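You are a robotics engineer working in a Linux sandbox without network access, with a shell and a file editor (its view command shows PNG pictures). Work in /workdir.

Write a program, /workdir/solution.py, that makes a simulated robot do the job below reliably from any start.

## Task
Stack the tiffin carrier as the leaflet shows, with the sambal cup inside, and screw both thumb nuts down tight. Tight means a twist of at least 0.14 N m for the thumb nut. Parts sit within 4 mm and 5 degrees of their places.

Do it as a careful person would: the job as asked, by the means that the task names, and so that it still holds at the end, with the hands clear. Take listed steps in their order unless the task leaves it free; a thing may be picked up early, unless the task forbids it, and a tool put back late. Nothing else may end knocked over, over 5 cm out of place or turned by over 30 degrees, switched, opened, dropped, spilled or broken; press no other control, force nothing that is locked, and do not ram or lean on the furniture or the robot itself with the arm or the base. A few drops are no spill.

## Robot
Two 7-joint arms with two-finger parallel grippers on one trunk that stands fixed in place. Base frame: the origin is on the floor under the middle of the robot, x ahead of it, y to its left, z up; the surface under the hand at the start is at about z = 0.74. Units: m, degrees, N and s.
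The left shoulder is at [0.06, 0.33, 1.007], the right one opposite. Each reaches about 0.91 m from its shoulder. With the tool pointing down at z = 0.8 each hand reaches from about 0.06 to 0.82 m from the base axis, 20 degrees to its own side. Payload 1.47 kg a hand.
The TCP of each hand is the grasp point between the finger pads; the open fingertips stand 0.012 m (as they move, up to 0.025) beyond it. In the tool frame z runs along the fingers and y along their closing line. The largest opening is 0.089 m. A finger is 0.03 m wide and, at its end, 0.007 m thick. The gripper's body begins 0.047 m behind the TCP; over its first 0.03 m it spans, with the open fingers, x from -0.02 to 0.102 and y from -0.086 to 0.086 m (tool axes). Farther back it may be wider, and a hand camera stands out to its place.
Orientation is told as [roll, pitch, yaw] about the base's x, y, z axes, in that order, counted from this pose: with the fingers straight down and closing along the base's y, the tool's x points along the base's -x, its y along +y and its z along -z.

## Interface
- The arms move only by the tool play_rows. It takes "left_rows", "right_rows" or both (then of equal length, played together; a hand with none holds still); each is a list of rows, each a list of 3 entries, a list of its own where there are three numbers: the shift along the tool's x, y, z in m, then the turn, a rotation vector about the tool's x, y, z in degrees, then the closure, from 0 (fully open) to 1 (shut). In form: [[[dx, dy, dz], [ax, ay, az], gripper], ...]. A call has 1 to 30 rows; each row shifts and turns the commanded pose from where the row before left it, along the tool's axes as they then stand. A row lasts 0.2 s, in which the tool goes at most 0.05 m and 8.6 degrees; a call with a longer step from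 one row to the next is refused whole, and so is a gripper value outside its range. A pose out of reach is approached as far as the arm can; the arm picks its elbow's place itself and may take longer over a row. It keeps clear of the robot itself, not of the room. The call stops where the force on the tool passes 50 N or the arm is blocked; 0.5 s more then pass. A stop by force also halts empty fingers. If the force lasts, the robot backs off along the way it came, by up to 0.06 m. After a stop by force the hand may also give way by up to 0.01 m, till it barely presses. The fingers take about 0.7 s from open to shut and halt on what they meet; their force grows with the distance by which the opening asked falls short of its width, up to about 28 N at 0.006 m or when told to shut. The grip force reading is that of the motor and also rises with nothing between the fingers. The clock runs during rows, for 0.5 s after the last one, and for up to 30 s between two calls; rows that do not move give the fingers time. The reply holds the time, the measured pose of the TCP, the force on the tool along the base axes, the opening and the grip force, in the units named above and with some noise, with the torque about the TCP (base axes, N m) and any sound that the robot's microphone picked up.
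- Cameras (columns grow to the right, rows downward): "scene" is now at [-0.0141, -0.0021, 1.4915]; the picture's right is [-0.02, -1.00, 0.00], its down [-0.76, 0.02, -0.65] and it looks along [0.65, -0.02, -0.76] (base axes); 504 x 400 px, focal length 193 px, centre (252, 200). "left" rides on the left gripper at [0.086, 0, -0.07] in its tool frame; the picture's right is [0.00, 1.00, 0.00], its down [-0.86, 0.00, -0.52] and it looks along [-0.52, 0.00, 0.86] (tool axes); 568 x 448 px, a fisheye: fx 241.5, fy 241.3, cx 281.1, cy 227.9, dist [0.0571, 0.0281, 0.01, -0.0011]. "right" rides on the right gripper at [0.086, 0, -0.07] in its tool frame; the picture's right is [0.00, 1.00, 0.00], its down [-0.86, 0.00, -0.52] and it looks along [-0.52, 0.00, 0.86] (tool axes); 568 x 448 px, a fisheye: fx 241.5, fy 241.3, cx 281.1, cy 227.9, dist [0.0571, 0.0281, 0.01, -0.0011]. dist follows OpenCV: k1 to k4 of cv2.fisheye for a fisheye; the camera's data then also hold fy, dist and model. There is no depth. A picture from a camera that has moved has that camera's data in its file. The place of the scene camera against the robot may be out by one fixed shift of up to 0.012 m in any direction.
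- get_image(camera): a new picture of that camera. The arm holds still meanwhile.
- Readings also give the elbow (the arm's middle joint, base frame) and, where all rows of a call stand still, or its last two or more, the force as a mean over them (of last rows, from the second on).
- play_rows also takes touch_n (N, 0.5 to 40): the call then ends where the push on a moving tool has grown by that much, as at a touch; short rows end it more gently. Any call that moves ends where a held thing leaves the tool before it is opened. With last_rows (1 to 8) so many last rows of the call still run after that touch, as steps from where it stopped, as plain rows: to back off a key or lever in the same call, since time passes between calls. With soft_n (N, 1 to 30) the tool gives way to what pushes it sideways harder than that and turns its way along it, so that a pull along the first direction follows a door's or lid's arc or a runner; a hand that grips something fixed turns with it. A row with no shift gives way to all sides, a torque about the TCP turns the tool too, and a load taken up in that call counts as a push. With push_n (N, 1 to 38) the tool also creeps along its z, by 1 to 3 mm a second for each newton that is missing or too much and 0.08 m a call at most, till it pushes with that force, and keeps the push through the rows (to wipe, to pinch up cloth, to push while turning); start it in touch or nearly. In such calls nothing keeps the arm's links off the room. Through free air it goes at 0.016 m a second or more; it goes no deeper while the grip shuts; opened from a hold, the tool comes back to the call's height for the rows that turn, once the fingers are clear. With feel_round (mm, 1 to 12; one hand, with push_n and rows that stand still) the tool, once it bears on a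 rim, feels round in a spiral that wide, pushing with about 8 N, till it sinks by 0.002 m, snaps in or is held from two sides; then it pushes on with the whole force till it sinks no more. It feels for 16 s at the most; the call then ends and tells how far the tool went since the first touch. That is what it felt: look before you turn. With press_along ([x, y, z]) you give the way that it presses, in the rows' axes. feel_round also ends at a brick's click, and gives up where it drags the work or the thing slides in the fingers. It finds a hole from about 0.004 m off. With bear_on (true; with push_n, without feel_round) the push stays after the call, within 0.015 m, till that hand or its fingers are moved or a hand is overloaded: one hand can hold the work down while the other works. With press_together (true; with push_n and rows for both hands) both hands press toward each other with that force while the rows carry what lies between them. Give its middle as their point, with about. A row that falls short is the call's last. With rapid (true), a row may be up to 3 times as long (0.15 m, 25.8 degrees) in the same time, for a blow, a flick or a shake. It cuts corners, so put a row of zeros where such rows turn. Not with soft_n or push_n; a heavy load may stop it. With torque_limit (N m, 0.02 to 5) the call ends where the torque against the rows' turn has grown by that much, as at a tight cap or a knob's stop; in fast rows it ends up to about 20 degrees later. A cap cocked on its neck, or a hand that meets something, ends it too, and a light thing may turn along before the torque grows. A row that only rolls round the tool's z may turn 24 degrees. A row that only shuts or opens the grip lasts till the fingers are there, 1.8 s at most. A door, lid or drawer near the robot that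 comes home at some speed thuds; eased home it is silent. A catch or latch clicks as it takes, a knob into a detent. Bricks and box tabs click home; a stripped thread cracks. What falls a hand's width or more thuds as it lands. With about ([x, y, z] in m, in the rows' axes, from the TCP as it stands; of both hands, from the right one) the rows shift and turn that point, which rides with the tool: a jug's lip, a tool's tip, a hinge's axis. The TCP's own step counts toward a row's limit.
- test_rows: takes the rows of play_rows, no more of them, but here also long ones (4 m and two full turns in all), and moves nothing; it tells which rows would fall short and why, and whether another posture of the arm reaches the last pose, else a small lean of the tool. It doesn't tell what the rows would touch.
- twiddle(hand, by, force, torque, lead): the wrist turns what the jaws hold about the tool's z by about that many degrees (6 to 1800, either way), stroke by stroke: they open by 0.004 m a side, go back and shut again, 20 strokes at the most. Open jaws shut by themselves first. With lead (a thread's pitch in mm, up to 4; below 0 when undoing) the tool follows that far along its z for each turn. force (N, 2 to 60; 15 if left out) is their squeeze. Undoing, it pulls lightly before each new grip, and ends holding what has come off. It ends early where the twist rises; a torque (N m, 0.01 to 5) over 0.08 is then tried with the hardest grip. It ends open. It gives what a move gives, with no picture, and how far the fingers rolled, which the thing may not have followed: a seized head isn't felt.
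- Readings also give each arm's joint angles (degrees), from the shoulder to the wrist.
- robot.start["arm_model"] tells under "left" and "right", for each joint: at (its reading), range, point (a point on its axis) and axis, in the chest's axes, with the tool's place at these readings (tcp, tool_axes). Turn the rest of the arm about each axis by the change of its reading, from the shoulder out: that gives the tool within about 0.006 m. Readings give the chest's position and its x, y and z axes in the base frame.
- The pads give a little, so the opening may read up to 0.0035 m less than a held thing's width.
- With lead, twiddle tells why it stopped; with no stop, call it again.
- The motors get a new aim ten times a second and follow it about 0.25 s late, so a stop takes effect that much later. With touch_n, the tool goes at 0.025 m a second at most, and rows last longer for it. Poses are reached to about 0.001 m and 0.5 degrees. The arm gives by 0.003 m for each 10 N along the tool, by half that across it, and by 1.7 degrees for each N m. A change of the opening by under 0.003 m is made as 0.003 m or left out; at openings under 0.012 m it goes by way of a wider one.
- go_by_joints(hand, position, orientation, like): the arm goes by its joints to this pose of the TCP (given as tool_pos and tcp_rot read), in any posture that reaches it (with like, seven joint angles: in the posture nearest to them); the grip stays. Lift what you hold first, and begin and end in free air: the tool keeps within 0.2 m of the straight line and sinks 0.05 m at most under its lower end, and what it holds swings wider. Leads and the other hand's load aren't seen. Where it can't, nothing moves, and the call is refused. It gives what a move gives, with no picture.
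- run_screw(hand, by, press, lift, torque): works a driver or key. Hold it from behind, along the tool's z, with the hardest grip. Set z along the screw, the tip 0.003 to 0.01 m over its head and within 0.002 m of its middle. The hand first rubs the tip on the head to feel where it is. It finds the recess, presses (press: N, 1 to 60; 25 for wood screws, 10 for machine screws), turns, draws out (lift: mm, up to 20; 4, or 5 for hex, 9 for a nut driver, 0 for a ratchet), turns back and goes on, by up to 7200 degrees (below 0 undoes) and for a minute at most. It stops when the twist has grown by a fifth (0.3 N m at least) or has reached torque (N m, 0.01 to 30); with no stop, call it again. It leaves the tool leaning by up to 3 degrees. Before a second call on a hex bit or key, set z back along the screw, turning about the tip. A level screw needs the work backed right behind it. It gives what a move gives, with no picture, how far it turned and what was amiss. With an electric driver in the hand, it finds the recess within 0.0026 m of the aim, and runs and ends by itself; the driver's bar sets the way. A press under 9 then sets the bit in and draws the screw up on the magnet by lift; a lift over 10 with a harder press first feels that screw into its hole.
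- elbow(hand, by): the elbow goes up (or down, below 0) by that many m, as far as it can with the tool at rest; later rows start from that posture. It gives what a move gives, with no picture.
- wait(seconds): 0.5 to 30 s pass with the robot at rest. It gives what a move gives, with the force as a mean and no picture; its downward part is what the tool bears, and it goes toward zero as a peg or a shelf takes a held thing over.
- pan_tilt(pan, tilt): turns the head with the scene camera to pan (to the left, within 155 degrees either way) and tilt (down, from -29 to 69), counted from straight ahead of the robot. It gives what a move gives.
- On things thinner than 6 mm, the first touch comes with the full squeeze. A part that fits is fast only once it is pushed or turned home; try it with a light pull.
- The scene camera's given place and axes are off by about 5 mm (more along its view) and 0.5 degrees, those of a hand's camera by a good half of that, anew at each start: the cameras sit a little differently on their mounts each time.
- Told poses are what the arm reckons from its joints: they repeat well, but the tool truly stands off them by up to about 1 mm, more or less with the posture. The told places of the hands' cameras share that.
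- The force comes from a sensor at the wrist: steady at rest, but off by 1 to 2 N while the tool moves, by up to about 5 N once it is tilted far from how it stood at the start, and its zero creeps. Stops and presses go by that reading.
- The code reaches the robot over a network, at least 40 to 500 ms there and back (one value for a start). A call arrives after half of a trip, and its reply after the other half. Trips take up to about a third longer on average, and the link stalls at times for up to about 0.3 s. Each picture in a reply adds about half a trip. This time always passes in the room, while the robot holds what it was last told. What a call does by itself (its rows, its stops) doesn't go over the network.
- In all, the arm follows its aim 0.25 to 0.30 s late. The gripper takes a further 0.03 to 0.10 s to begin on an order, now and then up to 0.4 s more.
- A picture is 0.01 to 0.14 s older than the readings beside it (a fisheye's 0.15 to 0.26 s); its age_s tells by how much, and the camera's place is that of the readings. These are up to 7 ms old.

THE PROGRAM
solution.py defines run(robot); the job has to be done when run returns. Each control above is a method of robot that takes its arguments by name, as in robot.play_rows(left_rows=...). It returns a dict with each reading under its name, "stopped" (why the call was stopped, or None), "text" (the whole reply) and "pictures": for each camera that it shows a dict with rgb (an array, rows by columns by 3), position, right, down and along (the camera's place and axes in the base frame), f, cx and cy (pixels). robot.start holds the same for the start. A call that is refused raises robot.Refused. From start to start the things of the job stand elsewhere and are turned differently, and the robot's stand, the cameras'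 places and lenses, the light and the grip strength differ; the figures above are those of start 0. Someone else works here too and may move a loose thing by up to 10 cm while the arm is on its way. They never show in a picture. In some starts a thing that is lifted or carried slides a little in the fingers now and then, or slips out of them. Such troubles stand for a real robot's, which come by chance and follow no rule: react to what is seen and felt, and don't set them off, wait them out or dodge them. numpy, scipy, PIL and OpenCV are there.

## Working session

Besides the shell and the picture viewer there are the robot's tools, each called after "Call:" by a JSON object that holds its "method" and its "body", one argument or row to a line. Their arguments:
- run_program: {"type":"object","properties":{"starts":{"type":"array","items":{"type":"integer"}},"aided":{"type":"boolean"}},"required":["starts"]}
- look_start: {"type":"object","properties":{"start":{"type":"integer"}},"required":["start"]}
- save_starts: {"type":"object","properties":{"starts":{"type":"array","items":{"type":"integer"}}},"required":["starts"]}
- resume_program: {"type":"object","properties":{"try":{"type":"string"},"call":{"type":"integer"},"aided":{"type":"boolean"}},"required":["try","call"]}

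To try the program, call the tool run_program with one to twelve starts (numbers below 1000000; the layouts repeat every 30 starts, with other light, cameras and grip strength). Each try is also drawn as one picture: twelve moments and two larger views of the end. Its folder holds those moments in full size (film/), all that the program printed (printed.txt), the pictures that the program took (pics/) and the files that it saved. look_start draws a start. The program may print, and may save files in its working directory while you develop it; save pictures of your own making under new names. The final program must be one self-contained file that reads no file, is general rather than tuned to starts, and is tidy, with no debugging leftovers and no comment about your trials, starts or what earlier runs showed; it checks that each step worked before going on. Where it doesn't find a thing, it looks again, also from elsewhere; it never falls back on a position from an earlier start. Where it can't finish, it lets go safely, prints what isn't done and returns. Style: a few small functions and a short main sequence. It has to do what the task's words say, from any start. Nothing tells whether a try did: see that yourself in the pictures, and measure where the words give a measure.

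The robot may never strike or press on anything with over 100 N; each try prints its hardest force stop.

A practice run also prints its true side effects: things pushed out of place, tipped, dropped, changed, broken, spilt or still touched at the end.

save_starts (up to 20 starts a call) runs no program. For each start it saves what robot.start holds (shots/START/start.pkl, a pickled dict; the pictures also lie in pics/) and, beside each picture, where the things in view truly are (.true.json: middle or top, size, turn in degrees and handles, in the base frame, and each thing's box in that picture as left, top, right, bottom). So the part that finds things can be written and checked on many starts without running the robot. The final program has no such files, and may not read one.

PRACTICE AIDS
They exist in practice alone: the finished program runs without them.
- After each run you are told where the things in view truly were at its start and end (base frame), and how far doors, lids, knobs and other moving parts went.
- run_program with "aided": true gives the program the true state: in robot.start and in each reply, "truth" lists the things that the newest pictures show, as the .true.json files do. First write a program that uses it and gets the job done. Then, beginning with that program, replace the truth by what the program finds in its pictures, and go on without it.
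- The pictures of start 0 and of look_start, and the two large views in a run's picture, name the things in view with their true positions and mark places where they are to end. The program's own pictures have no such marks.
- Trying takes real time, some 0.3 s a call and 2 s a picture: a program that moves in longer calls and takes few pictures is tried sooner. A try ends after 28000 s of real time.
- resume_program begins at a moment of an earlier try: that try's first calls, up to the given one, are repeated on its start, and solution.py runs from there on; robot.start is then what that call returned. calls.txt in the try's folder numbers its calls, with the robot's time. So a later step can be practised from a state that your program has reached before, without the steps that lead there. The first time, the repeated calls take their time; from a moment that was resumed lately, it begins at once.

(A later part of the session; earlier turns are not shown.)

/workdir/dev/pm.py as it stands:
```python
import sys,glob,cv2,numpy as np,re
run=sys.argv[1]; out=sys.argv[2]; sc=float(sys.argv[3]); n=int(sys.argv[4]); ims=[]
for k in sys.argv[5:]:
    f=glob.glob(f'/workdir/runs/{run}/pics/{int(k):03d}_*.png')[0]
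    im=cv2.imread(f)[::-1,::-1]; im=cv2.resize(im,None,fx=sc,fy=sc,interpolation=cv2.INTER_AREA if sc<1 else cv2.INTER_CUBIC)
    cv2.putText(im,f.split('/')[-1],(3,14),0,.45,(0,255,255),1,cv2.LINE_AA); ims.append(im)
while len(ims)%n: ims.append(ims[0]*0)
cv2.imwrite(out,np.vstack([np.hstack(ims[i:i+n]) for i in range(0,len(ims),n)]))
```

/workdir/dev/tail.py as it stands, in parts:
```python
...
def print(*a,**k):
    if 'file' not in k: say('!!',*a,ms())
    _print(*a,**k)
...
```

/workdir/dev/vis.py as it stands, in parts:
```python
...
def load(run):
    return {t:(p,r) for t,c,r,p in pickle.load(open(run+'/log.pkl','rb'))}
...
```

Call:
{"method": "run_program", "body": {
  "starts": [1024,1025,1026,1027,1028,1029,1030,1031,1032,1033,1034,1035],
  "aided": false
}}

```text
start 1024: the program ran to its end; ended at 1014 s after 448 calls; force stops 0; side effects: none; picture: runs/043_start1024/film.png
truly, at the start (base frame, m): carrier frame middle [0.696, -0.089, 0.847], turned 167.0 degrees; green tiffin tin middle [0.652, -0.421, 0.773], turned -5.0 degrees; yellow tiffin tin middle [0.66, 0.29, 0.773], turned -2.0 degrees; red tiffin tin middle [0.653, 0.14, 0.773], turned -2.0 degrees; sambal cup middle [0.537, 0.22, 0.761], turned 178.0 degrees; tiffin lid middle [0.688, -0.28, 0.76], turned 175.0 degrees; carrying handle middle [0.534, -0.323, 0.769], turned -95.0 degrees; thumb nut middle [0.53, 0.305, 0.752], turned 178.0 degrees; thumb nut middle [0.523, 0.135, 0.752], turned 178.0 degrees; beige tray middle [0.621, 0.216, 0.747], turned -92.0 degrees
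truly, at the end (base frame, m): carrier frame middle [0.57, -0.042, 0.847], turned -133.0 degrees; green tiffin tin middle [0.569, -0.042, 0.774], turned 47.0 degrees; yellow tiffin tin middle [0.571, -0.043, 0.826], turned 47.0 degrees; red tiffin tin middle [0.57, -0.042, 0.878], turned 47.0 degrees; tiffin lid middle [0.569, -0.042, 0.917], turned -164.0 degrees; carrying handle middle [0.57, -0.041, 0.958], turned -134.0 degrees; thumb nut middle [0.516, -0.099, 0.946], turned -162.0 degrees; thumb nut middle [0.623, 0.015, 0.946], turned -163.0 degrees; beige tray middle [0.621, 0.216, 0.747], turned -92.0 degrees; cream tray middle [0.628, -0.351, 0.747], turned -95.0 degrees
The carrier is stacked and both thumb nuts are tight.

start 1025: the program ran to its end; ended at 1070 s after 464 calls; force stops 0; side effects: none; picture: runs/043_start1025/film.png
truly, at the start (base frame, m): carrier frame middle [0.66, -0.015, 0.847], turned -77.0 degrees; green tiffin tin middle [0.695, -0.367, 0.773], turned 7.0 degrees; yellow tiffin tin middle [0.657, 0.349, 0.773], turned 1.0 degrees; red tiffin tin middle [0.659, 0.199, 0.773], turned 1.0 degrees; sambal cup middle [0.538, 0.273, 0.761], turned -179.0 degrees; tiffin lid middle [0.701, -0.222, 0.76], turned -173.0 degrees; carrying handle middle [0.559, -0.295, 0.769], turned -83.0 degrees; thumb nut middle [0.527, 0.358, 0.752], turned -179.0 degrees; thumb nut middle [0.537, 0.14, 0.752], turned -18.0 degrees; beige tray middle [0.623, 0.274, 0.747], turned -89.0 degrees; cream tray middle [0.656, -0.303, 0.747], turned -83.0 degrees
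truly, at the end (base frame, m): carrier frame middle [0.611, 0.012, 0.847], turned -116.0 degrees; green tiffin tin middle [0.612, 0.012, 0.774], turned 64.0 degrees; yellow tiffin tin middle [0.613, 0.012, 0.826], turned 64.0 degrees; red tiffin tin middle [0.612, 0.012, 0.878], turned 63.0 degrees; tiffin lid middle [0.611, 0.013, 0.917], turned -146.0 degrees; carrying handle middle [0.612, 0.013, 0.958], turned 63.0 degrees; thumb nut middle [0.646, 0.082, 0.946], turned -146.0 degrees; thumb nut middle [0.577, -0.058, 0.946], turned 165.0 degrees; beige tray middle [0.623, 0.274, 0.747], turned -89.0 degrees; cream tray middle [0.656, -0.303, 0.747], turned -83.0 degrees
The carrier is stacked and both thumb nuts are tight.

start 1026: the program ran to its end; ended at 1066 s after 447 calls; force stops 0; side effects: none; picture: runs/043_start1026/film.png
truly, at the start (base frame, m): carrier frame middle [0.645, -0.113, 0.847], turned -139.0 degrees; green tiffin tin middle [0.71, -0.468, 0.773], turned 0.0 degrees; yellow tiffin tin middle [0.715, 0.245, 0.773], turned 0.0 degrees; red tiffin tin middle [0.715, 0.095, 0.773], turned 0.0 degrees; sambal cup middle [0.595, 0.17, 0.761], turned 180.0 degrees; tiffin lid middle [0.735, -0.325, 0.76], turned 180.0 degrees; carrying handle middle [0.585, -0.38, 0.769], turned -90.0 degrees; thumb nut middle [0.555, 0.337, 0.748], turned -103.0 degrees; thumb nut middle [0.585, 0.085, 0.752], turned 180.0 degrees; beige tray middle [0.68, 0.17, 0.747], turned -90.0 degrees; hall door lever middle [0.189, 0.522, 1.021], turned to -0.0 degrees (shut 0.0, open 40.0)
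truly, at the end (base frame, m): carrier frame middle [0.585, -0.077, 0.847], turned -128.0 degrees; green tiffin tin middle [0.586, -0.078, 0.774], turned 52.0 degrees; yellow tiffin tin middle [0.587, -0.077, 0.826], turned 52.0 degrees; red tiffin tin middle [0.586, -0.077, 0.878], turned 52.0 degrees; tiffin lid middle [0.587, -0.077, 0.917], turned -159.0 degrees; carrying handle middle [0.587, -0.077, 0.958], turned 52.0 degrees; thumb nut middle [0.537, -0.139, 0.946], turned -111.0 degrees; thumb nut middle [0.634, -0.016, 0.946], turned 114.0 degrees; cream tray middle [0.68, -0.4, 0.747], turned -90.0 degrees; beige tray middle [0.68, 0.17, 0.747], turned -90.0 degrees; hall door lever middle [0.189, 0.522, 1.021], turned to -0.0 degrees (shut 0.0, open 40.0)
truly, parts that move: hall door lever turns from 0 (shut) to 40 (open) degrees: -0 at the start, -0 to -0 on the way, -0 at the end
The carrier is stacked and both thumb nuts are tight.

start 1027: the program ran to its end; ended at 1188 s after 488 calls; force stops 0; side effects: none; picture: runs/043_start1027/film.png
truly, at the start (base frame, m): carrier frame middle [0.634, -0.009, 0.847], turned 59.0 degrees; green tiffin tin middle [0.655, -0.37, 0.773], turned -3.0 degrees; yellow tiffin tin middle [0.665, 0.345, 0.773], turned 0.0 degrees; red tiffin tin middle [0.665, 0.195, 0.773], turned 0.0 degrees; sambal cup middle [0.545, 0.27, 0.761], turned 180.0 degrees; tiffin lid middle [0.687, -0.229, 0.76], turned 177.0 degrees; carrying handle middle [0.534, -0.276, 0.769], turned -93.0 degrees; thumb nut middle [0.515, 0.44, 0.748], turned -91.0 degrees; thumb nut middle [0.535, 0.185, 0.752], turned 180.0 degrees; cream tray middle [0.628, -0.301, 0.747], turned -93.0 degrees
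truly, at the end (base frame, m): carrier frame middle [0.603, 0.005, 0.847], turned 58.0 degrees; green tiffin tin middle [0.604, 0.005, 0.774], turned 58.0 degrees; yellow tiffin tin middle [0.604, 0.005, 0.826], turned 58.0 degrees; red tiffin tin middle [0.604, 0.005, 0.878], turned 58.0 degrees; tiffin lid middle [0.604, 0.005, 0.917], turned -152.0 degrees; carrying handle middle [0.604, 0.005, 0.958], turned -122.0 degrees; thumb nut middle [0.562, -0.062, 0.946], turned 89.0 degrees; thumb nut middle [0.644, 0.071, 0.946], turned -152.0 degrees; cream tray middle [0.628, -0.301, 0.747], turned -93.0 degrees; beige tray middle [0.63, 0.27, 0.747], turned -90.0 degrees
truly, parts that move: hall door lever turns from 0 (shut) to 40 (open) degrees: -0 at the start, -0 to -0 on the way, -0 at the end
Trouble: the yellow tin is not where it was seen
Trouble: the yellow tin does not sit in its place
The carrier is stacked and both thumb nuts are tight.

start 1028: the program ran to its end; ended at 1412 s after 540 calls; force stops 0; side effects: none; picture: runs/043_start1028/film.png
truly, at the start (base frame, m): carrier frame middle [0.72, 0.084, 0.847], turned -164.0 degrees; green tiffin tin middle [0.739, -0.281, 0.773], turned 12.0 degrees; yellow tiffin tin middle [0.715, 0.445, 0.773], turned 0.0 degrees; red tiffin tin middle [0.715, 0.295, 0.773], turned 0.0 degrees; sambal cup middle [0.595, 0.37, 0.761], turned 180.0 degrees; tiffin lid middle [0.75, -0.125, 0.76], turned -180.0 degrees; carrying handle middle [0.6, -0.18, 0.769], turned -90.0 degrees; thumb nut middle [0.585, 0.285, 0.752], turned 180.0 degrees; cream tray middle [0.695, -0.2, 0.747], turned -90.0 degrees; beige tray middle [0.68, 0.37, 0.747], turned -90.0 degrees
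truly, at the end (base frame, m): carrier frame middle [0.595, 0.051, 0.847], turned -151.0 degrees; green tiffin tin middle [0.595, 0.05, 0.774], turned 30.0 degrees; yellow tiffin tin middle [0.596, 0.052, 0.826], turned 29.0 degrees; red tiffin tin middle [0.596, 0.051, 0.878], turned 29.0 degrees; tiffin lid middle [0.596, 0.052, 0.917], turned 179.0 degrees; carrying handle middle [0.595, 0.051, 0.958], turned -151.0 degrees; thumb nut middle [0.527, 0.013, 0.946], turned -15.0 degrees; thumb nut middle [0.662, 0.09, 0.946], turned -178.0 degrees; beige tray middle [0.68, 0.37, 0.747], turned -90.0 degrees; cream tray middle [0.695, -0.2, 0.747], turned -90.0 degrees
truly, parts that move: hall door lever turns from 0 (shut) to 40 (open) degrees: -0 at the start, -0 to -0 on the way, -0 at the end
Trouble: the frame is not where it was seen
Trouble: the second thumb nut does not sit right in the fingers
Trouble: the second thumb nut does not sit in its place
The carrier is stacked and both thumb nuts are tight.

start 1029: the program ran to its end; ended at 1147 s after 515 calls; force stops 0; side effects: none; picture: runs/043_start1029/film.png
truly, at the start (base frame, m): carrier frame middle [0.695, -0.019, 0.847], turned 84.0 degrees; green tiffin tin middle [0.71, -0.368, 0.773], turned 0.0 degrees; yellow tiffin tin middle [0.713, 0.347, 0.773], turned -4.0 degrees; red tiffin tin middle [0.704, 0.197, 0.773], turned -4.0 degrees; sambal cup middle [0.589, 0.279, 0.761], turned 176.0 degrees; tiffin lid middle [0.735, -0.225, 0.76], turned 180.0 degrees; carrying handle middle [0.585, -0.28, 0.769], turned -90.0 degrees; thumb nut middle [0.584, 0.365, 0.752], turned 176.0 degrees; thumb nut middle [0.559, 0.183, 0.752], turned -29.0 degrees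; beige tray middle [0.674, 0.274, 0.747], turned -94.0 degrees
truly, at the end (base frame, m): carrier frame middle [0.602, 0.013, 0.847], turned 65.0 degrees; green tiffin tin middle [0.603, 0.012, 0.774], turned -115.0 degrees; yellow tiffin tin middle [0.603, 0.013, 0.826], turned 65.0 degrees; red tiffin tin middle [0.603, 0.013, 0.878], turned 65.0 degrees; tiffin lid middle [0.603, 0.014, 0.917], turned -146.0 degrees; carrying handle middle [0.603, 0.013, 0.958], turned -115.0 degrees; thumb nut middle [0.636, 0.083, 0.946], turned -142.0 degrees; thumb nut middle [0.569, -0.058, 0.946], turned -110.0 degrees; beige tray middle [0.674, 0.274, 0.747], turned -94.0 degrees; cream tray middle [0.68, -0.3, 0.747], turned -90.0 degrees
truly, parts that move: hall door lever turns from 0 (shut) to 40 (open) degrees: -0 at the start, -0 to -0 on the way, -0 at the end
Trouble: the fingers do not close on the sambal cup
Trouble: the sambal cup does not sit in its place
The carrier is stacked and both thumb nuts are tight.

start 1030: the program ran to its end; ended at 1083 s after 443 calls; force stops 0; side effects: none; picture: runs/043_start1030/film.png
truly, at the start (base frame, m): carrier frame middle [0.67, 0.019, 0.847], turned 180.0 degrees; green tiffin tin middle [0.666, -0.317, 0.773], turned -5.0 degrees; yellow tiffin tin middle [0.649, 0.384, 0.773], turned 2.0 degrees; red tiffin tin middle [0.654, 0.234, 0.773], turned 2.0 degrees; sambal cup middle [0.531, 0.305, 0.761], turned -178.0 degrees; tiffin lid middle [0.703, -0.176, 0.76], turned 175.0 degrees; carrying handle middle [0.549, -0.219, 0.769], turned -95.0 degrees; thumb nut middle [0.519, 0.39, 0.752], turned -178.0 degrees; thumb nut middle [0.524, 0.22, 0.752], turned -178.0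 degrees; cream tray middle [0.642, -0.247, 0.747], turned -95.0 degrees; beige tray middle [0.616, 0.308, 0.747], turned -88.0 degrees
truly, at the end (base frame, m): carrier frame middle [0.566, 0.057, 0.847], turned -180.0 degrees; green tiffin tin middle [0.567, 0.057, 0.774], turned 0.0 degrees; yellow tiffin tin middle [0.566, 0.058, 0.826], turned 0.0 degrees; red tiffin tin middle [0.566, 0.057, 0.878], turned 0.0 degrees; tiffin lid middle [0.566, 0.057, 0.917], turned 180.0 degrees; carrying handle middle [0.566, 0.057, 0.958], turned -180.0 degrees; thumb nut middle [0.488, 0.057, 0.946], turned 150.0 degrees; thumb nut middle [0.644, 0.058, 0.946], turned -179.0 degrees; beige tray middle [0.616, 0.308, 0.747], turned -88.0 degrees; cream tray middle [0.642, -0.247, 0.747], turned -95.0 degrees
The carrier is stacked and both thumb nuts are tight.

start 1031: the program ran to its end; ended at 1309 s after 521 calls; force stops 0; side effects: none; picture: runs/043_start1031/film.png
truly, at the start (base frame, m): carrier frame middle [0.733, 0.019, 0.847], turned -96.0 degrees; green tiffin tin middle [0.711, -0.325, 0.773], turned 5.0 degrees; yellow tiffin tin middle [0.702, 0.392, 0.773], turned 3.0 degrees; red tiffin tin middle [0.71, 0.242, 0.773], turned 3.0 degrees; sambal cup middle [0.586, 0.31, 0.761], turned -177.0 degrees; tiffin lid middle [0.725, -0.18, 0.76], turned -175.0 degrees; carrying handle middle [0.58, -0.247, 0.769], turned -85.0 degrees; thumb nut middle [0.703, 0.484, 0.748], turned -177.0 degrees; thumb nut middle [0.581, 0.225, 0.752], turned -177.0 degrees; beige tray middle [0.671, 0.315, 0.747], turned -87.0 degrees; cream tray middle [0.676, -0.259, 0.747], turned -85.0 degrees
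truly, at the end (base frame, m): carrier frame middle [0.599, 0.023, 0.847], turned -103.0 degrees; green tiffin tin middle [0.6, 0.022, 0.774], turned 77.0 degrees; yellow tiffin tin middle [0.598, 0.023, 0.826], turned 77.0 degrees; red tiffin tin middle [0.599, 0.021, 0.878], turned -103.0 degrees; tiffin lid middle [0.6, 0.022, 0.917], turned -131.0 degrees; carrying handle middle [0.6, 0.022, 0.958], turned -103.0 degrees; thumb nut middle [0.581, -0.053, 0.946], turned 8.0 degrees; thumb nut middle [0.617, 0.099, 0.946], turned 108.0 degrees; beige tray middle [0.671, 0.315, 0.747], turned -87.0 degrees; cream tray middle [0.676, -0.259, 0.747], turned -85.0 degrees
truly, parts that move: hall door lever turns from 0 (shut) to 40 (open) degrees: -0 at the start, -0 to -0 on the way, -0 at the end
Trouble: the fingers do not close on the lid
Trouble: the lid does not sit in its place
The carrier is stacked and both thumb nuts are tight.

start 1032: the program ran to its end; ended at 1079 s after 446 calls; force stops 0; side effects: none; picture: runs/043_start1032/film.png
truly, at the start (base frame, m): carrier frame middle [0.612, -0.063, 0.847], turned 57.0 degrees; green tiffin tin middle [0.663, -0.421, 0.773], turned 1.0 degrees; yellow tiffin tin middle [0.665, 0.295, 0.773], turned 0.0 degrees; red tiffin tin middle [0.665, 0.145, 0.773], turned 0.0 degrees; sambal cup middle [0.545, 0.22, 0.761], turned 180.0 degrees; tiffin lid middle [0.685, -0.277, 0.76], turned -179.0 degrees; carrying handle middle [0.529, -0.375, 0.769], turned 101.0 degrees; thumb nut middle [0.492, 0.389, 0.748], turned -70.0 degrees; thumb nut middle [0.516, 0.087, 0.752], turned -19.0 degrees; cream tray middle [0.631, -0.353, 0.747], turned -89.0 degrees; beige tray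 middle [0.63, 0.22, 0.747], turned -90.0 degrees
truly, at the end (base frame, m): carrier frame middle [0.583, -0.038, 0.847], turned 56.0 degrees; green tiffin tin middle [0.584, -0.038, 0.774], turned 56.0 degrees; yellow tiffin tin middle [0.584, -0.038, 0.826], turned 56.0 degrees; red tiffin tin middle [0.583, -0.039, 0.878], turned 56.0 degrees; tiffin lid middle [0.583, -0.038, 0.917], turned -154.0 degrees; carrying handle middle [0.584, -0.037, 0.958], turned -124.0 degrees; thumb nut middle [0.627, 0.027, 0.946], turned 14.0 degrees; thumb nut middle [0.54, -0.103, 0.946], turned 158.0 degrees; cream tray middle [0.631, -0.353, 0.747], turned -89.0 degrees; beige tray middle [0.63, 0.22, 0.747], turned -90.0 degrees
truly, parts that move: hall door lever turns from 0 (shut) to 40 (open) degrees: -0 at the start, -0 to -0 on the way, -0 at the end
The carrier is stacked and both thumb nuts are tight.

start 1033: the program ran to its end; ended at 1086 s after 473 calls; force stops 0; side effects: none; picture: runs/043_start1033/film.png
truly, at the start (base frame, m): carrier frame middle [0.668, -0.008, 0.847], turned -86.0 degrees; green tiffin tin middle [0.71, -0.363, 0.773], turned -3.0 degrees; yellow tiffin tin middle [0.708, 0.34, 0.773], turned 3.0 degrees; red tiffin tin middle [0.715, 0.19, 0.773], turned 3.0 degrees; sambal cup middle [0.592, 0.26, 0.761], turned -177.0 degrees; tiffin lid middle [0.743, -0.222, 0.76], turned 177.0 degrees; carrying handle middle [0.59, -0.268, 0.769], turned -93.0 degrees; thumb nut middle [0.578, 0.344, 0.752], turned -177.0 degrees; thumb nut middle [0.586, 0.174, 0.752], turned -177.0 degrees; beige tray middle [0.677, 0.264, 0.747], turned -87.0 degrees
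truly, at the end (base frame, m): carrier frame middle [0.596, 0.011, 0.847], turned -118.0 degrees; green tiffin tin middle [0.597, 0.011, 0.774], turned 62.0 degrees; yellow tiffin tin middle [0.597, 0.011, 0.826], turned 62.0 degrees; red tiffin tin middle [0.596, 0.01, 0.878], turned 62.0 degrees; tiffin lid middle [0.597, 0.01, 0.917], turned -148.0 degrees; carrying handle middle [0.597, 0.011, 0.958], turned -119.0 degrees; thumb nut middle [0.633, 0.08, 0.946], turned -147.0 degrees; thumb nut middle [0.559, -0.058, 0.946], turned 4.0 degrees; cream tray middle [0.684, -0.293, 0.747], turned -93.0 degrees; beige tray middle [0.677, 0.264, 0.747], turned -87.0 degrees; hall door lever middle [0.189, 0.622, 1.021], turned to -0.0 degrees (shut 0.0, open 40.0)
truly, parts that move: hall door lever turns from 0 (shut) to 40 (open) degrees: -0 at the start, -0 to -0 on the way, -0 at the end
Trouble: the red tin is not where it was seen
Trouble: the red tin does not sit in its place
The carrier is stacked and both thumb nuts are tight.

start 1034: the program ran to its end; ended at 1124 s after 520 calls; force stops 0; side effects: none; picture: runs/043_start1034/film.png
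truly, at the start (base frame, m): carrier frame middle [0.7, -0.104, 0.847], turned -177.0 degrees; green tiffin tin middle [0.737, -0.423, 0.773], turned 2.0 degrees; yellow tiffin tin middle [0.715, 0.295, 0.773], turned 0.0 degrees; red tiffin tin middle [0.715, 0.145, 0.773], turned 0.0 degrees; sambal cup middle [0.595, 0.22, 0.761], turned 180.0 degrees; tiffin lid middle [0.757, -0.28, 0.76], turned -178.0 degrees; carrying handle middle [0.609, -0.339, 0.769], turned -88.0 degrees; thumb nut middle [0.585, 0.305, 0.752], turned 180.0 degrees; thumb nut middle [0.585, 0.135, 0.752], turned 180.0 degrees; beige tray middle [0.68, 0.22, 0.747], turned -90.0 degrees
truly, at the end (base frame, m): carrier frame middle [0.593, -0.027, 0.847], turned -127.0 degrees; green tiffin tin middle [0.594, -0.026, 0.774], turned 53.0 degrees; yellow tiffin tin middle [0.594, -0.026, 0.826], turned 53.0 degrees; red tiffin tin middle [0.594, -0.028, 0.878], turned 53.0 degrees; tiffin lid middle [0.593, -0.027, 0.917], turned -154.0 degrees; carrying handle middle [0.594, -0.027, 0.958], turned 53.0 degrees; thumb nut middle [0.64, 0.035, 0.946], turned -142.0 degrees; thumb nut middle [0.547, -0.09, 0.946], turned -7.0 degrees; beige tray middle [0.68, 0.22, 0.747], turned -90.0 degrees; cream tray middle [0.705, -0.356, 0.747], turned -88.0 degrees; hall door lever middle [0.189, 0.572, 1.021], turned to -0.0 degrees (shut 0.0, open 40.0)
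truly, parts that move: hall door lever turns from 0 (shut) to 40 (open) degrees: -0 at the start, -0 to -0 on the way, -0 at the end
Trouble: the fingers do not close on the sambal cup
Trouble: the sambal cup does not sit in its place
The carrier is stacked and both thumb nuts are tight.

start 1035: the program ran to its end; ended at 1053 s after 452 calls; force stops 0; side effects: none; picture: runs/043_start1035/film.png
truly, at the start (base frame, m): carrier frame middle [0.67, -0.072, 0.847], turned -174.0 degrees; green tiffin tin middle [0.677, -0.415, 0.773], turned -1.0 degrees; yellow tiffin tin middle [0.66, 0.286, 0.773], turned 2.0 degrees; red tiffin tin middle [0.667, 0.136, 0.773], turned 2.0 degrees; sambal cup middle [0.544, 0.206, 0.761], turned -178.0 degrees; tiffin lid middle [0.704, -0.272, 0.76], turned 179.0 degrees; carrying handle middle [0.553, -0.325, 0.769], turned -91.0 degrees; thumb nut middle [0.572, 0.39, 0.748], turned -60.0 degrees; thumb nut middle [0.537, 0.121, 0.752], turned -178.0 degrees; beige tray middle [0.629, 0.21, 0.747], turned -88.0 degrees; cream tray middle [0.648, -0.346, 0.747], turned -91.0 degrees
truly, at the end (base frame, m): carrier frame middle [0.573, -0.035, 0.847], turned -122.0 degrees; green tiffin tin middle [0.573, -0.034, 0.774], turned 58.0 degrees; yellow tiffin tin middle [0.573, -0.034, 0.826], turned 57.0 degrees; red tiffin tin middle [0.574, -0.036, 0.878], turned 58.0 degrees; tiffin lid middle [0.575, -0.036, 0.917], turned -152.0 degrees; carrying handle middle [0.574, -0.035, 0.958], turned -123.0 degrees; thumb nut middle [0.615, 0.031, 0.946], turned -137.0 degrees; thumb nut middle [0.531, -0.101, 0.946], turned -13.0 degrees; beige tray middle [0.629, 0.21, 0.747], turned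 -88.0 degrees; cream tray middle [0.648, -0.346, 0.747], turned -91.0 degrees
The carrier is stacked and both thumb nuts are tight.
```

```bash
cd /workdir; for s in 1027 1028 1029 1031 1033 1034; do echo == $s; cat runs/043_start$s/printed.txt; done; head -5 runs/043_start1029/calls.txt; grep -n -iE "left the tool|stopped" runs/043_start10*/calls.txt | grep -v "force on the tool changed" | cut -c1-200 | head -20; ls runs/043_start1029 runs/043_start1029/film
```

```text
== 1027
Trouble: the yellow tin is not where it was seen
Trouble: the yellow tin does not sit in its place
The carrier is stacked and both thumb nuts are tight.
== 1028
Trouble: the frame is not where it was seen
Trouble: the second thumb nut does not sit right in the fingers
Trouble: the second thumb nut does not sit in its place
The carrier is stacked and both thumb nuts are tight.
== 1029
Trouble: the fingers do not close on the sambal cup
Trouble: the sambal cup does not sit in its place
The carrier is stacked and both thumb nuts are tight.
== 1031
Trouble: the fingers do not close on the lid
Trouble: the lid does not sit in its place
The carrier is stacked and both thumb nuts are tight.
== 1033
Trouble: the red tin is not where it was seen
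Trouble: the red tin does not sit in its place
The carrier is stacked and both thumb nuts are tight.
== 1034
Trouble: the fingers do not close on the sambal cup
Trouble: the sambal cup does not sit in its place
The carrier is stacked and both thumb nuts are tight.
1 3.3 s go_by_joints
2 4.5 s wait
3 4.6 s get_image
4 25.5 s go_by_joints
5 29.5 s go_by_joints
runs/043_start1029:
calls.txt
film
film.png
pics
printed.txt
solution.py

runs/043_start1029/film:
00_0s.png
01_72s.png
02_127s.png
03_160s.png
04_199s.png
05_251s.png
06_345s.png
07_438s.png
08_540s.png
09_678s.png
10_1010s.png
11_1147s.png
```

View /workdir/runs/043_start1028/film.png

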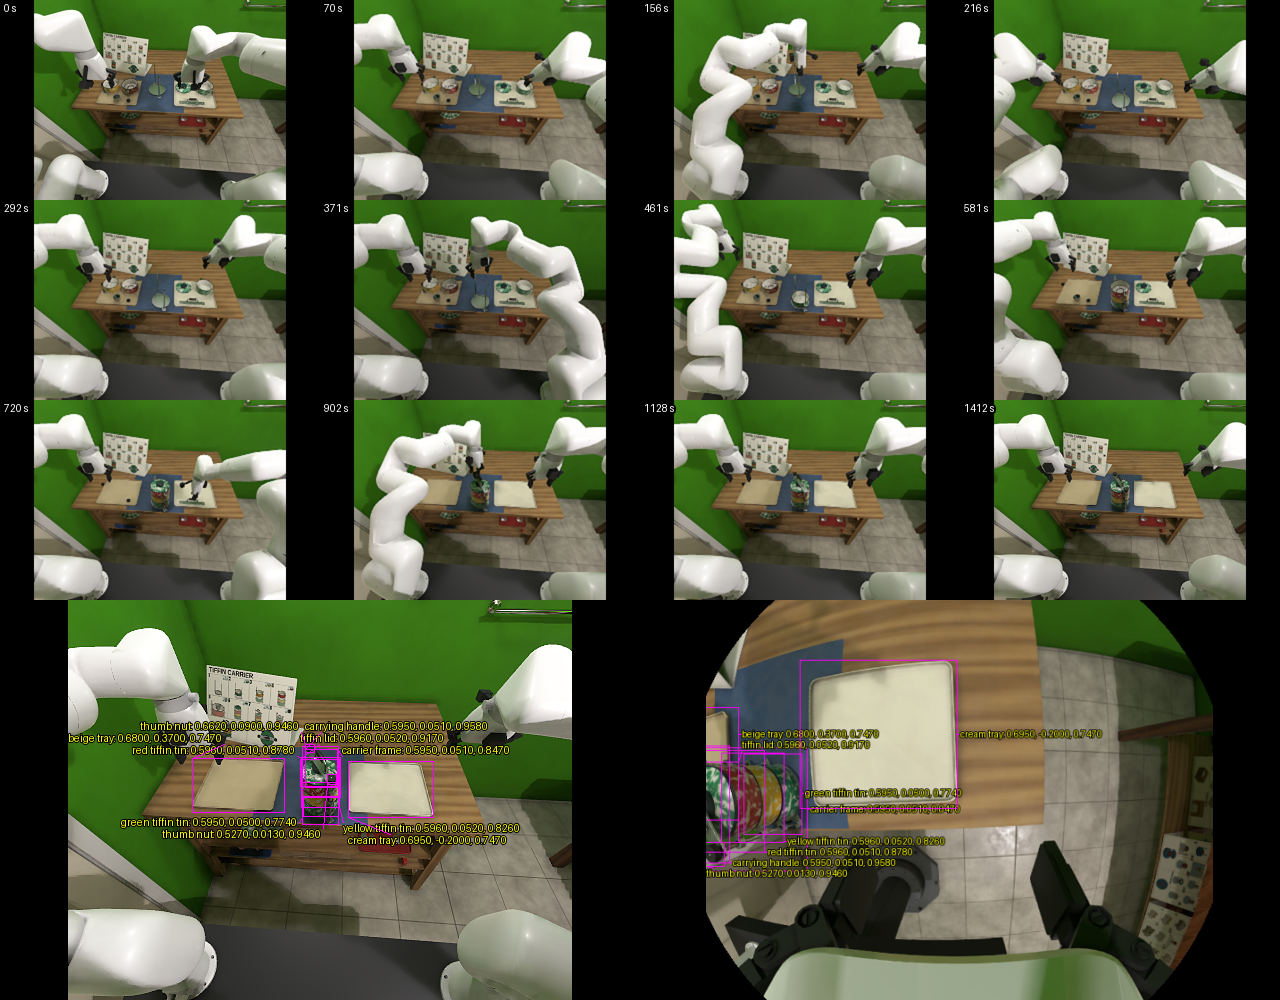

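```bash
cd /workdir && python3 - <<'E'
import glob,json,numpy as np
for s in (1028,1029,1031,1034):
    fs=sorted(glob.glob(f'runs/043_start{s}/pics/*.json'),key=lambda f:int(f.split('/')[-1].split('_')[0]))
    o=[]
    for f in fs:
        p=json.load(open(f)); o.append('%s%s(%.0f)'%(f.split('/')[-1].split('_')[0],f.split('_')[-1][0],p['position'][2]*100))
    print(s,' '.join(o)); print()
E
```

```text
1028 000l(115) 000s(149) 000r(109) 005l(115) 010r(115) 014l(115) 019r(115) 024l(115) 028r(115) 032l(110) 036l(106) 057l(108) 060l(108) 064l(108) 067l(115) 071r(115) 075l(115) 079r(115) 083l(115) 088r(115) 093l(110) 097l(106) 117l(108) 121l(108) 124l(108) 129r(108) 133r(108) 136r(108) 139r(110) 143r(93) 153r(90) 158r(105) 173r(108) 176r(108) 181l(108) 184l(108) 188l(110) 192l(93) 200l(90) 206l(105) 217l(108) 221l(108) 224l(110) 228l(93) 237l(90) 243l(105) 255l(108) 258l(108) 262l(110) 266l(92) 274l(89) 279l(104) 293l(108) 296l(108) 301r(108) 305r(108) 308r(111) 312r(93) 320r(90) 325r(106) 337r(108) 340r(108) 343r(109) 347r(93) 357r(89) 362r(109) 373r(108) 376r(108) 382l(108) 385l(108) 388l(110) 392l(90) 400l(87) 406l(107) 416l(108) 419l(108) 423l(108) 426l(108) 451l(108) 454l(108) 458l(108) 461l(108) 464l(111) 468l(90) 478l(87) 483l(107) 495l(108) 498l(108) 501l(115) 506r(115) 510l(115) 513r(115) 516l(111) 520l(91) 529l(88) 534l(108) 546l(108) 549l(108) 553l(108) 556l(108) 579l(108) 582l(108)

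1029 000l(107) 000s(149) 000r(110) 003l(115) 009r(115) 014l(115) 019r(115) 023r(110) 028r(106) 053l(108) 056l(108) 060l(108) 066r(108) 070r(108) 073r(108) 077r(110) 081r(93) 092r(90) 097r(105) 112r(108) 115r(108) 121l(108) 124l(108) 128l(110) 132l(93) 142l(90) 147l(105) 160l(108) 163l(108) 166l(110) 171l(93) 180l(90) 186l(105) 199l(108) 202l(108) 206l(110) 210l(92) 225l(108) 228l(108) 231l(115) 235r(115) 238l(110) 243l(92) 252l(89) 257l(104) 269l(108) 272l(108) 278r(108) 281r(108) 284r(109) 288r(92) 298r(89) 303r(105) 316r(108) 319r(108) 322r(110) 326r(92) 335r(89) 340r(109) 351r(108) 354r(108) 360l(108) 363l(108) 366l(110) 370l(90) 380l(87) 385l(107) 394l(107) 402l(107) 412l(106) 420l(107) 431l(108) 434l(108) 439l(108) 442l(108) 468l(108) 471l(108) 475l(108) 478l(108) 481l(110) 485l(90) 495l(87) 500l(107) 511l(108) 514l(108) 518l(108) 521l(108) 527r(108) 530r(108) 559r(108) 562r(108)

1031 000l(110) 000s(149) 000r(112) 005l(115) 010r(115) 015l(115) 020r(115) 025l(115) 029r(115) 033l(112) 037l(107) 060l(108) 064l(108) 067l(108) 073r(108) 077r(108) 080r(108) 084r(110) 088r(93) 098r(90) 104r(105) 118r(108) 122r(108) 127l(108) 131l(108) 134l(110) 138l(93) 148l(90) 154l(105) 167l(108) 170l(108) 174l(110) 178l(93) 187l(90) 193l(105) 205l(108) 208l(108) 211l(110) 216l(92) 225l(89) 231l(104) 243l(108) 247l(108) 252r(108) 255r(108) 259r(109) 263r(92) 278r(108) 281r(108) 285l(115) 289r(115) 292r(110) 296r(92) 305r(89) 310r(105) 322r(108) 325r(108) 328r(110) 332r(92) 342r(89) 347r(109) 358r(108) 361r(108) 367l(108) 370l(108) 373l(110) 377l(90) 387l(87) 392l(107) 401l(107) 409l(107) 419l(107) 430l(108) 433l(108) 437l(108) 440l(108) 469l(108) 472l(108) 476l(108) 479l(108) 483l(110) 487l(90) 496l(87) 501l(107) 510l(107) 520l(108) 524l(108) 528l(108) 531l(108) 536r(108) 539r(108) 562r(108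) 565r(108)

1034 000l(107) 000s(150) 000r(114) 005l(115) 010r(115) 015l(115) 020r(115) 024r(110) 028r(105) 053l(108) 057l(108) 060l(108) 066r(108) 070r(108) 073r(108) 077r(110) 081r(93) 092r(90) 098r(105) 112r(108) 115r(108) 121l(108) 124l(108) 128l(110) 132l(93) 142l(90) 147l(105) 163l(108) 166l(108) 170l(110) 174l(93) 182l(90) 188l(105) 201l(108) 204l(108) 208l(110) 212l(92) 227l(108) 230l(108) 233l(115) 237r(115) 241l(110) 245l(92) 253l(89) 259l(104) 270l(108) 273l(108) 279r(108) 282r(108) 285r(109) 289r(92) 298r(89) 303r(105) 316r(108) 319r(108) 322r(110) 326r(93) 336r(90) 340r(109) 350r(108) 354r(108) 359l(108) 362l(108) 365l(110) 370l(90) 379l(87) 384l(107) 393l(107) 403l(107) 412l(107) 420l(107) 432l(108) 435l(108) 439l(108) 442l(108) 469l(108) 472l(108) 476l(108) 479l(108) 482l(110) 486l(90) 495l(87) 500l(107) 509l(107) 520l(108) 523l(108) 528l(108) 531l(108) 536r(108) 539r(108) 564r(108) 567r(108)
```

```bash
cd /workdir && python3 dev/pm.py 043_start1028 /tmp/a.png 0.7 3 468 478 483 501 516 534 && python3 dev/pm.py 043_start1029 /tmp/b.png 0.5 4 206 210 231 238 && python3 dev/pm.py 043_start1034 /tmp/c.png 0.5 4 208 212 233 241 && python3 dev/pm.py 043_start1031 /tmp/d.png 0.5 4 259 263 289 292 && python3 - <<'E'
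import cv2,numpy as np
cv2.imwrite('/tmp/e.png',np.vstack([cv2.imread(f'/tmp/{k}.png') for k in 'bcd']))
E
```

```text
(no output)
```

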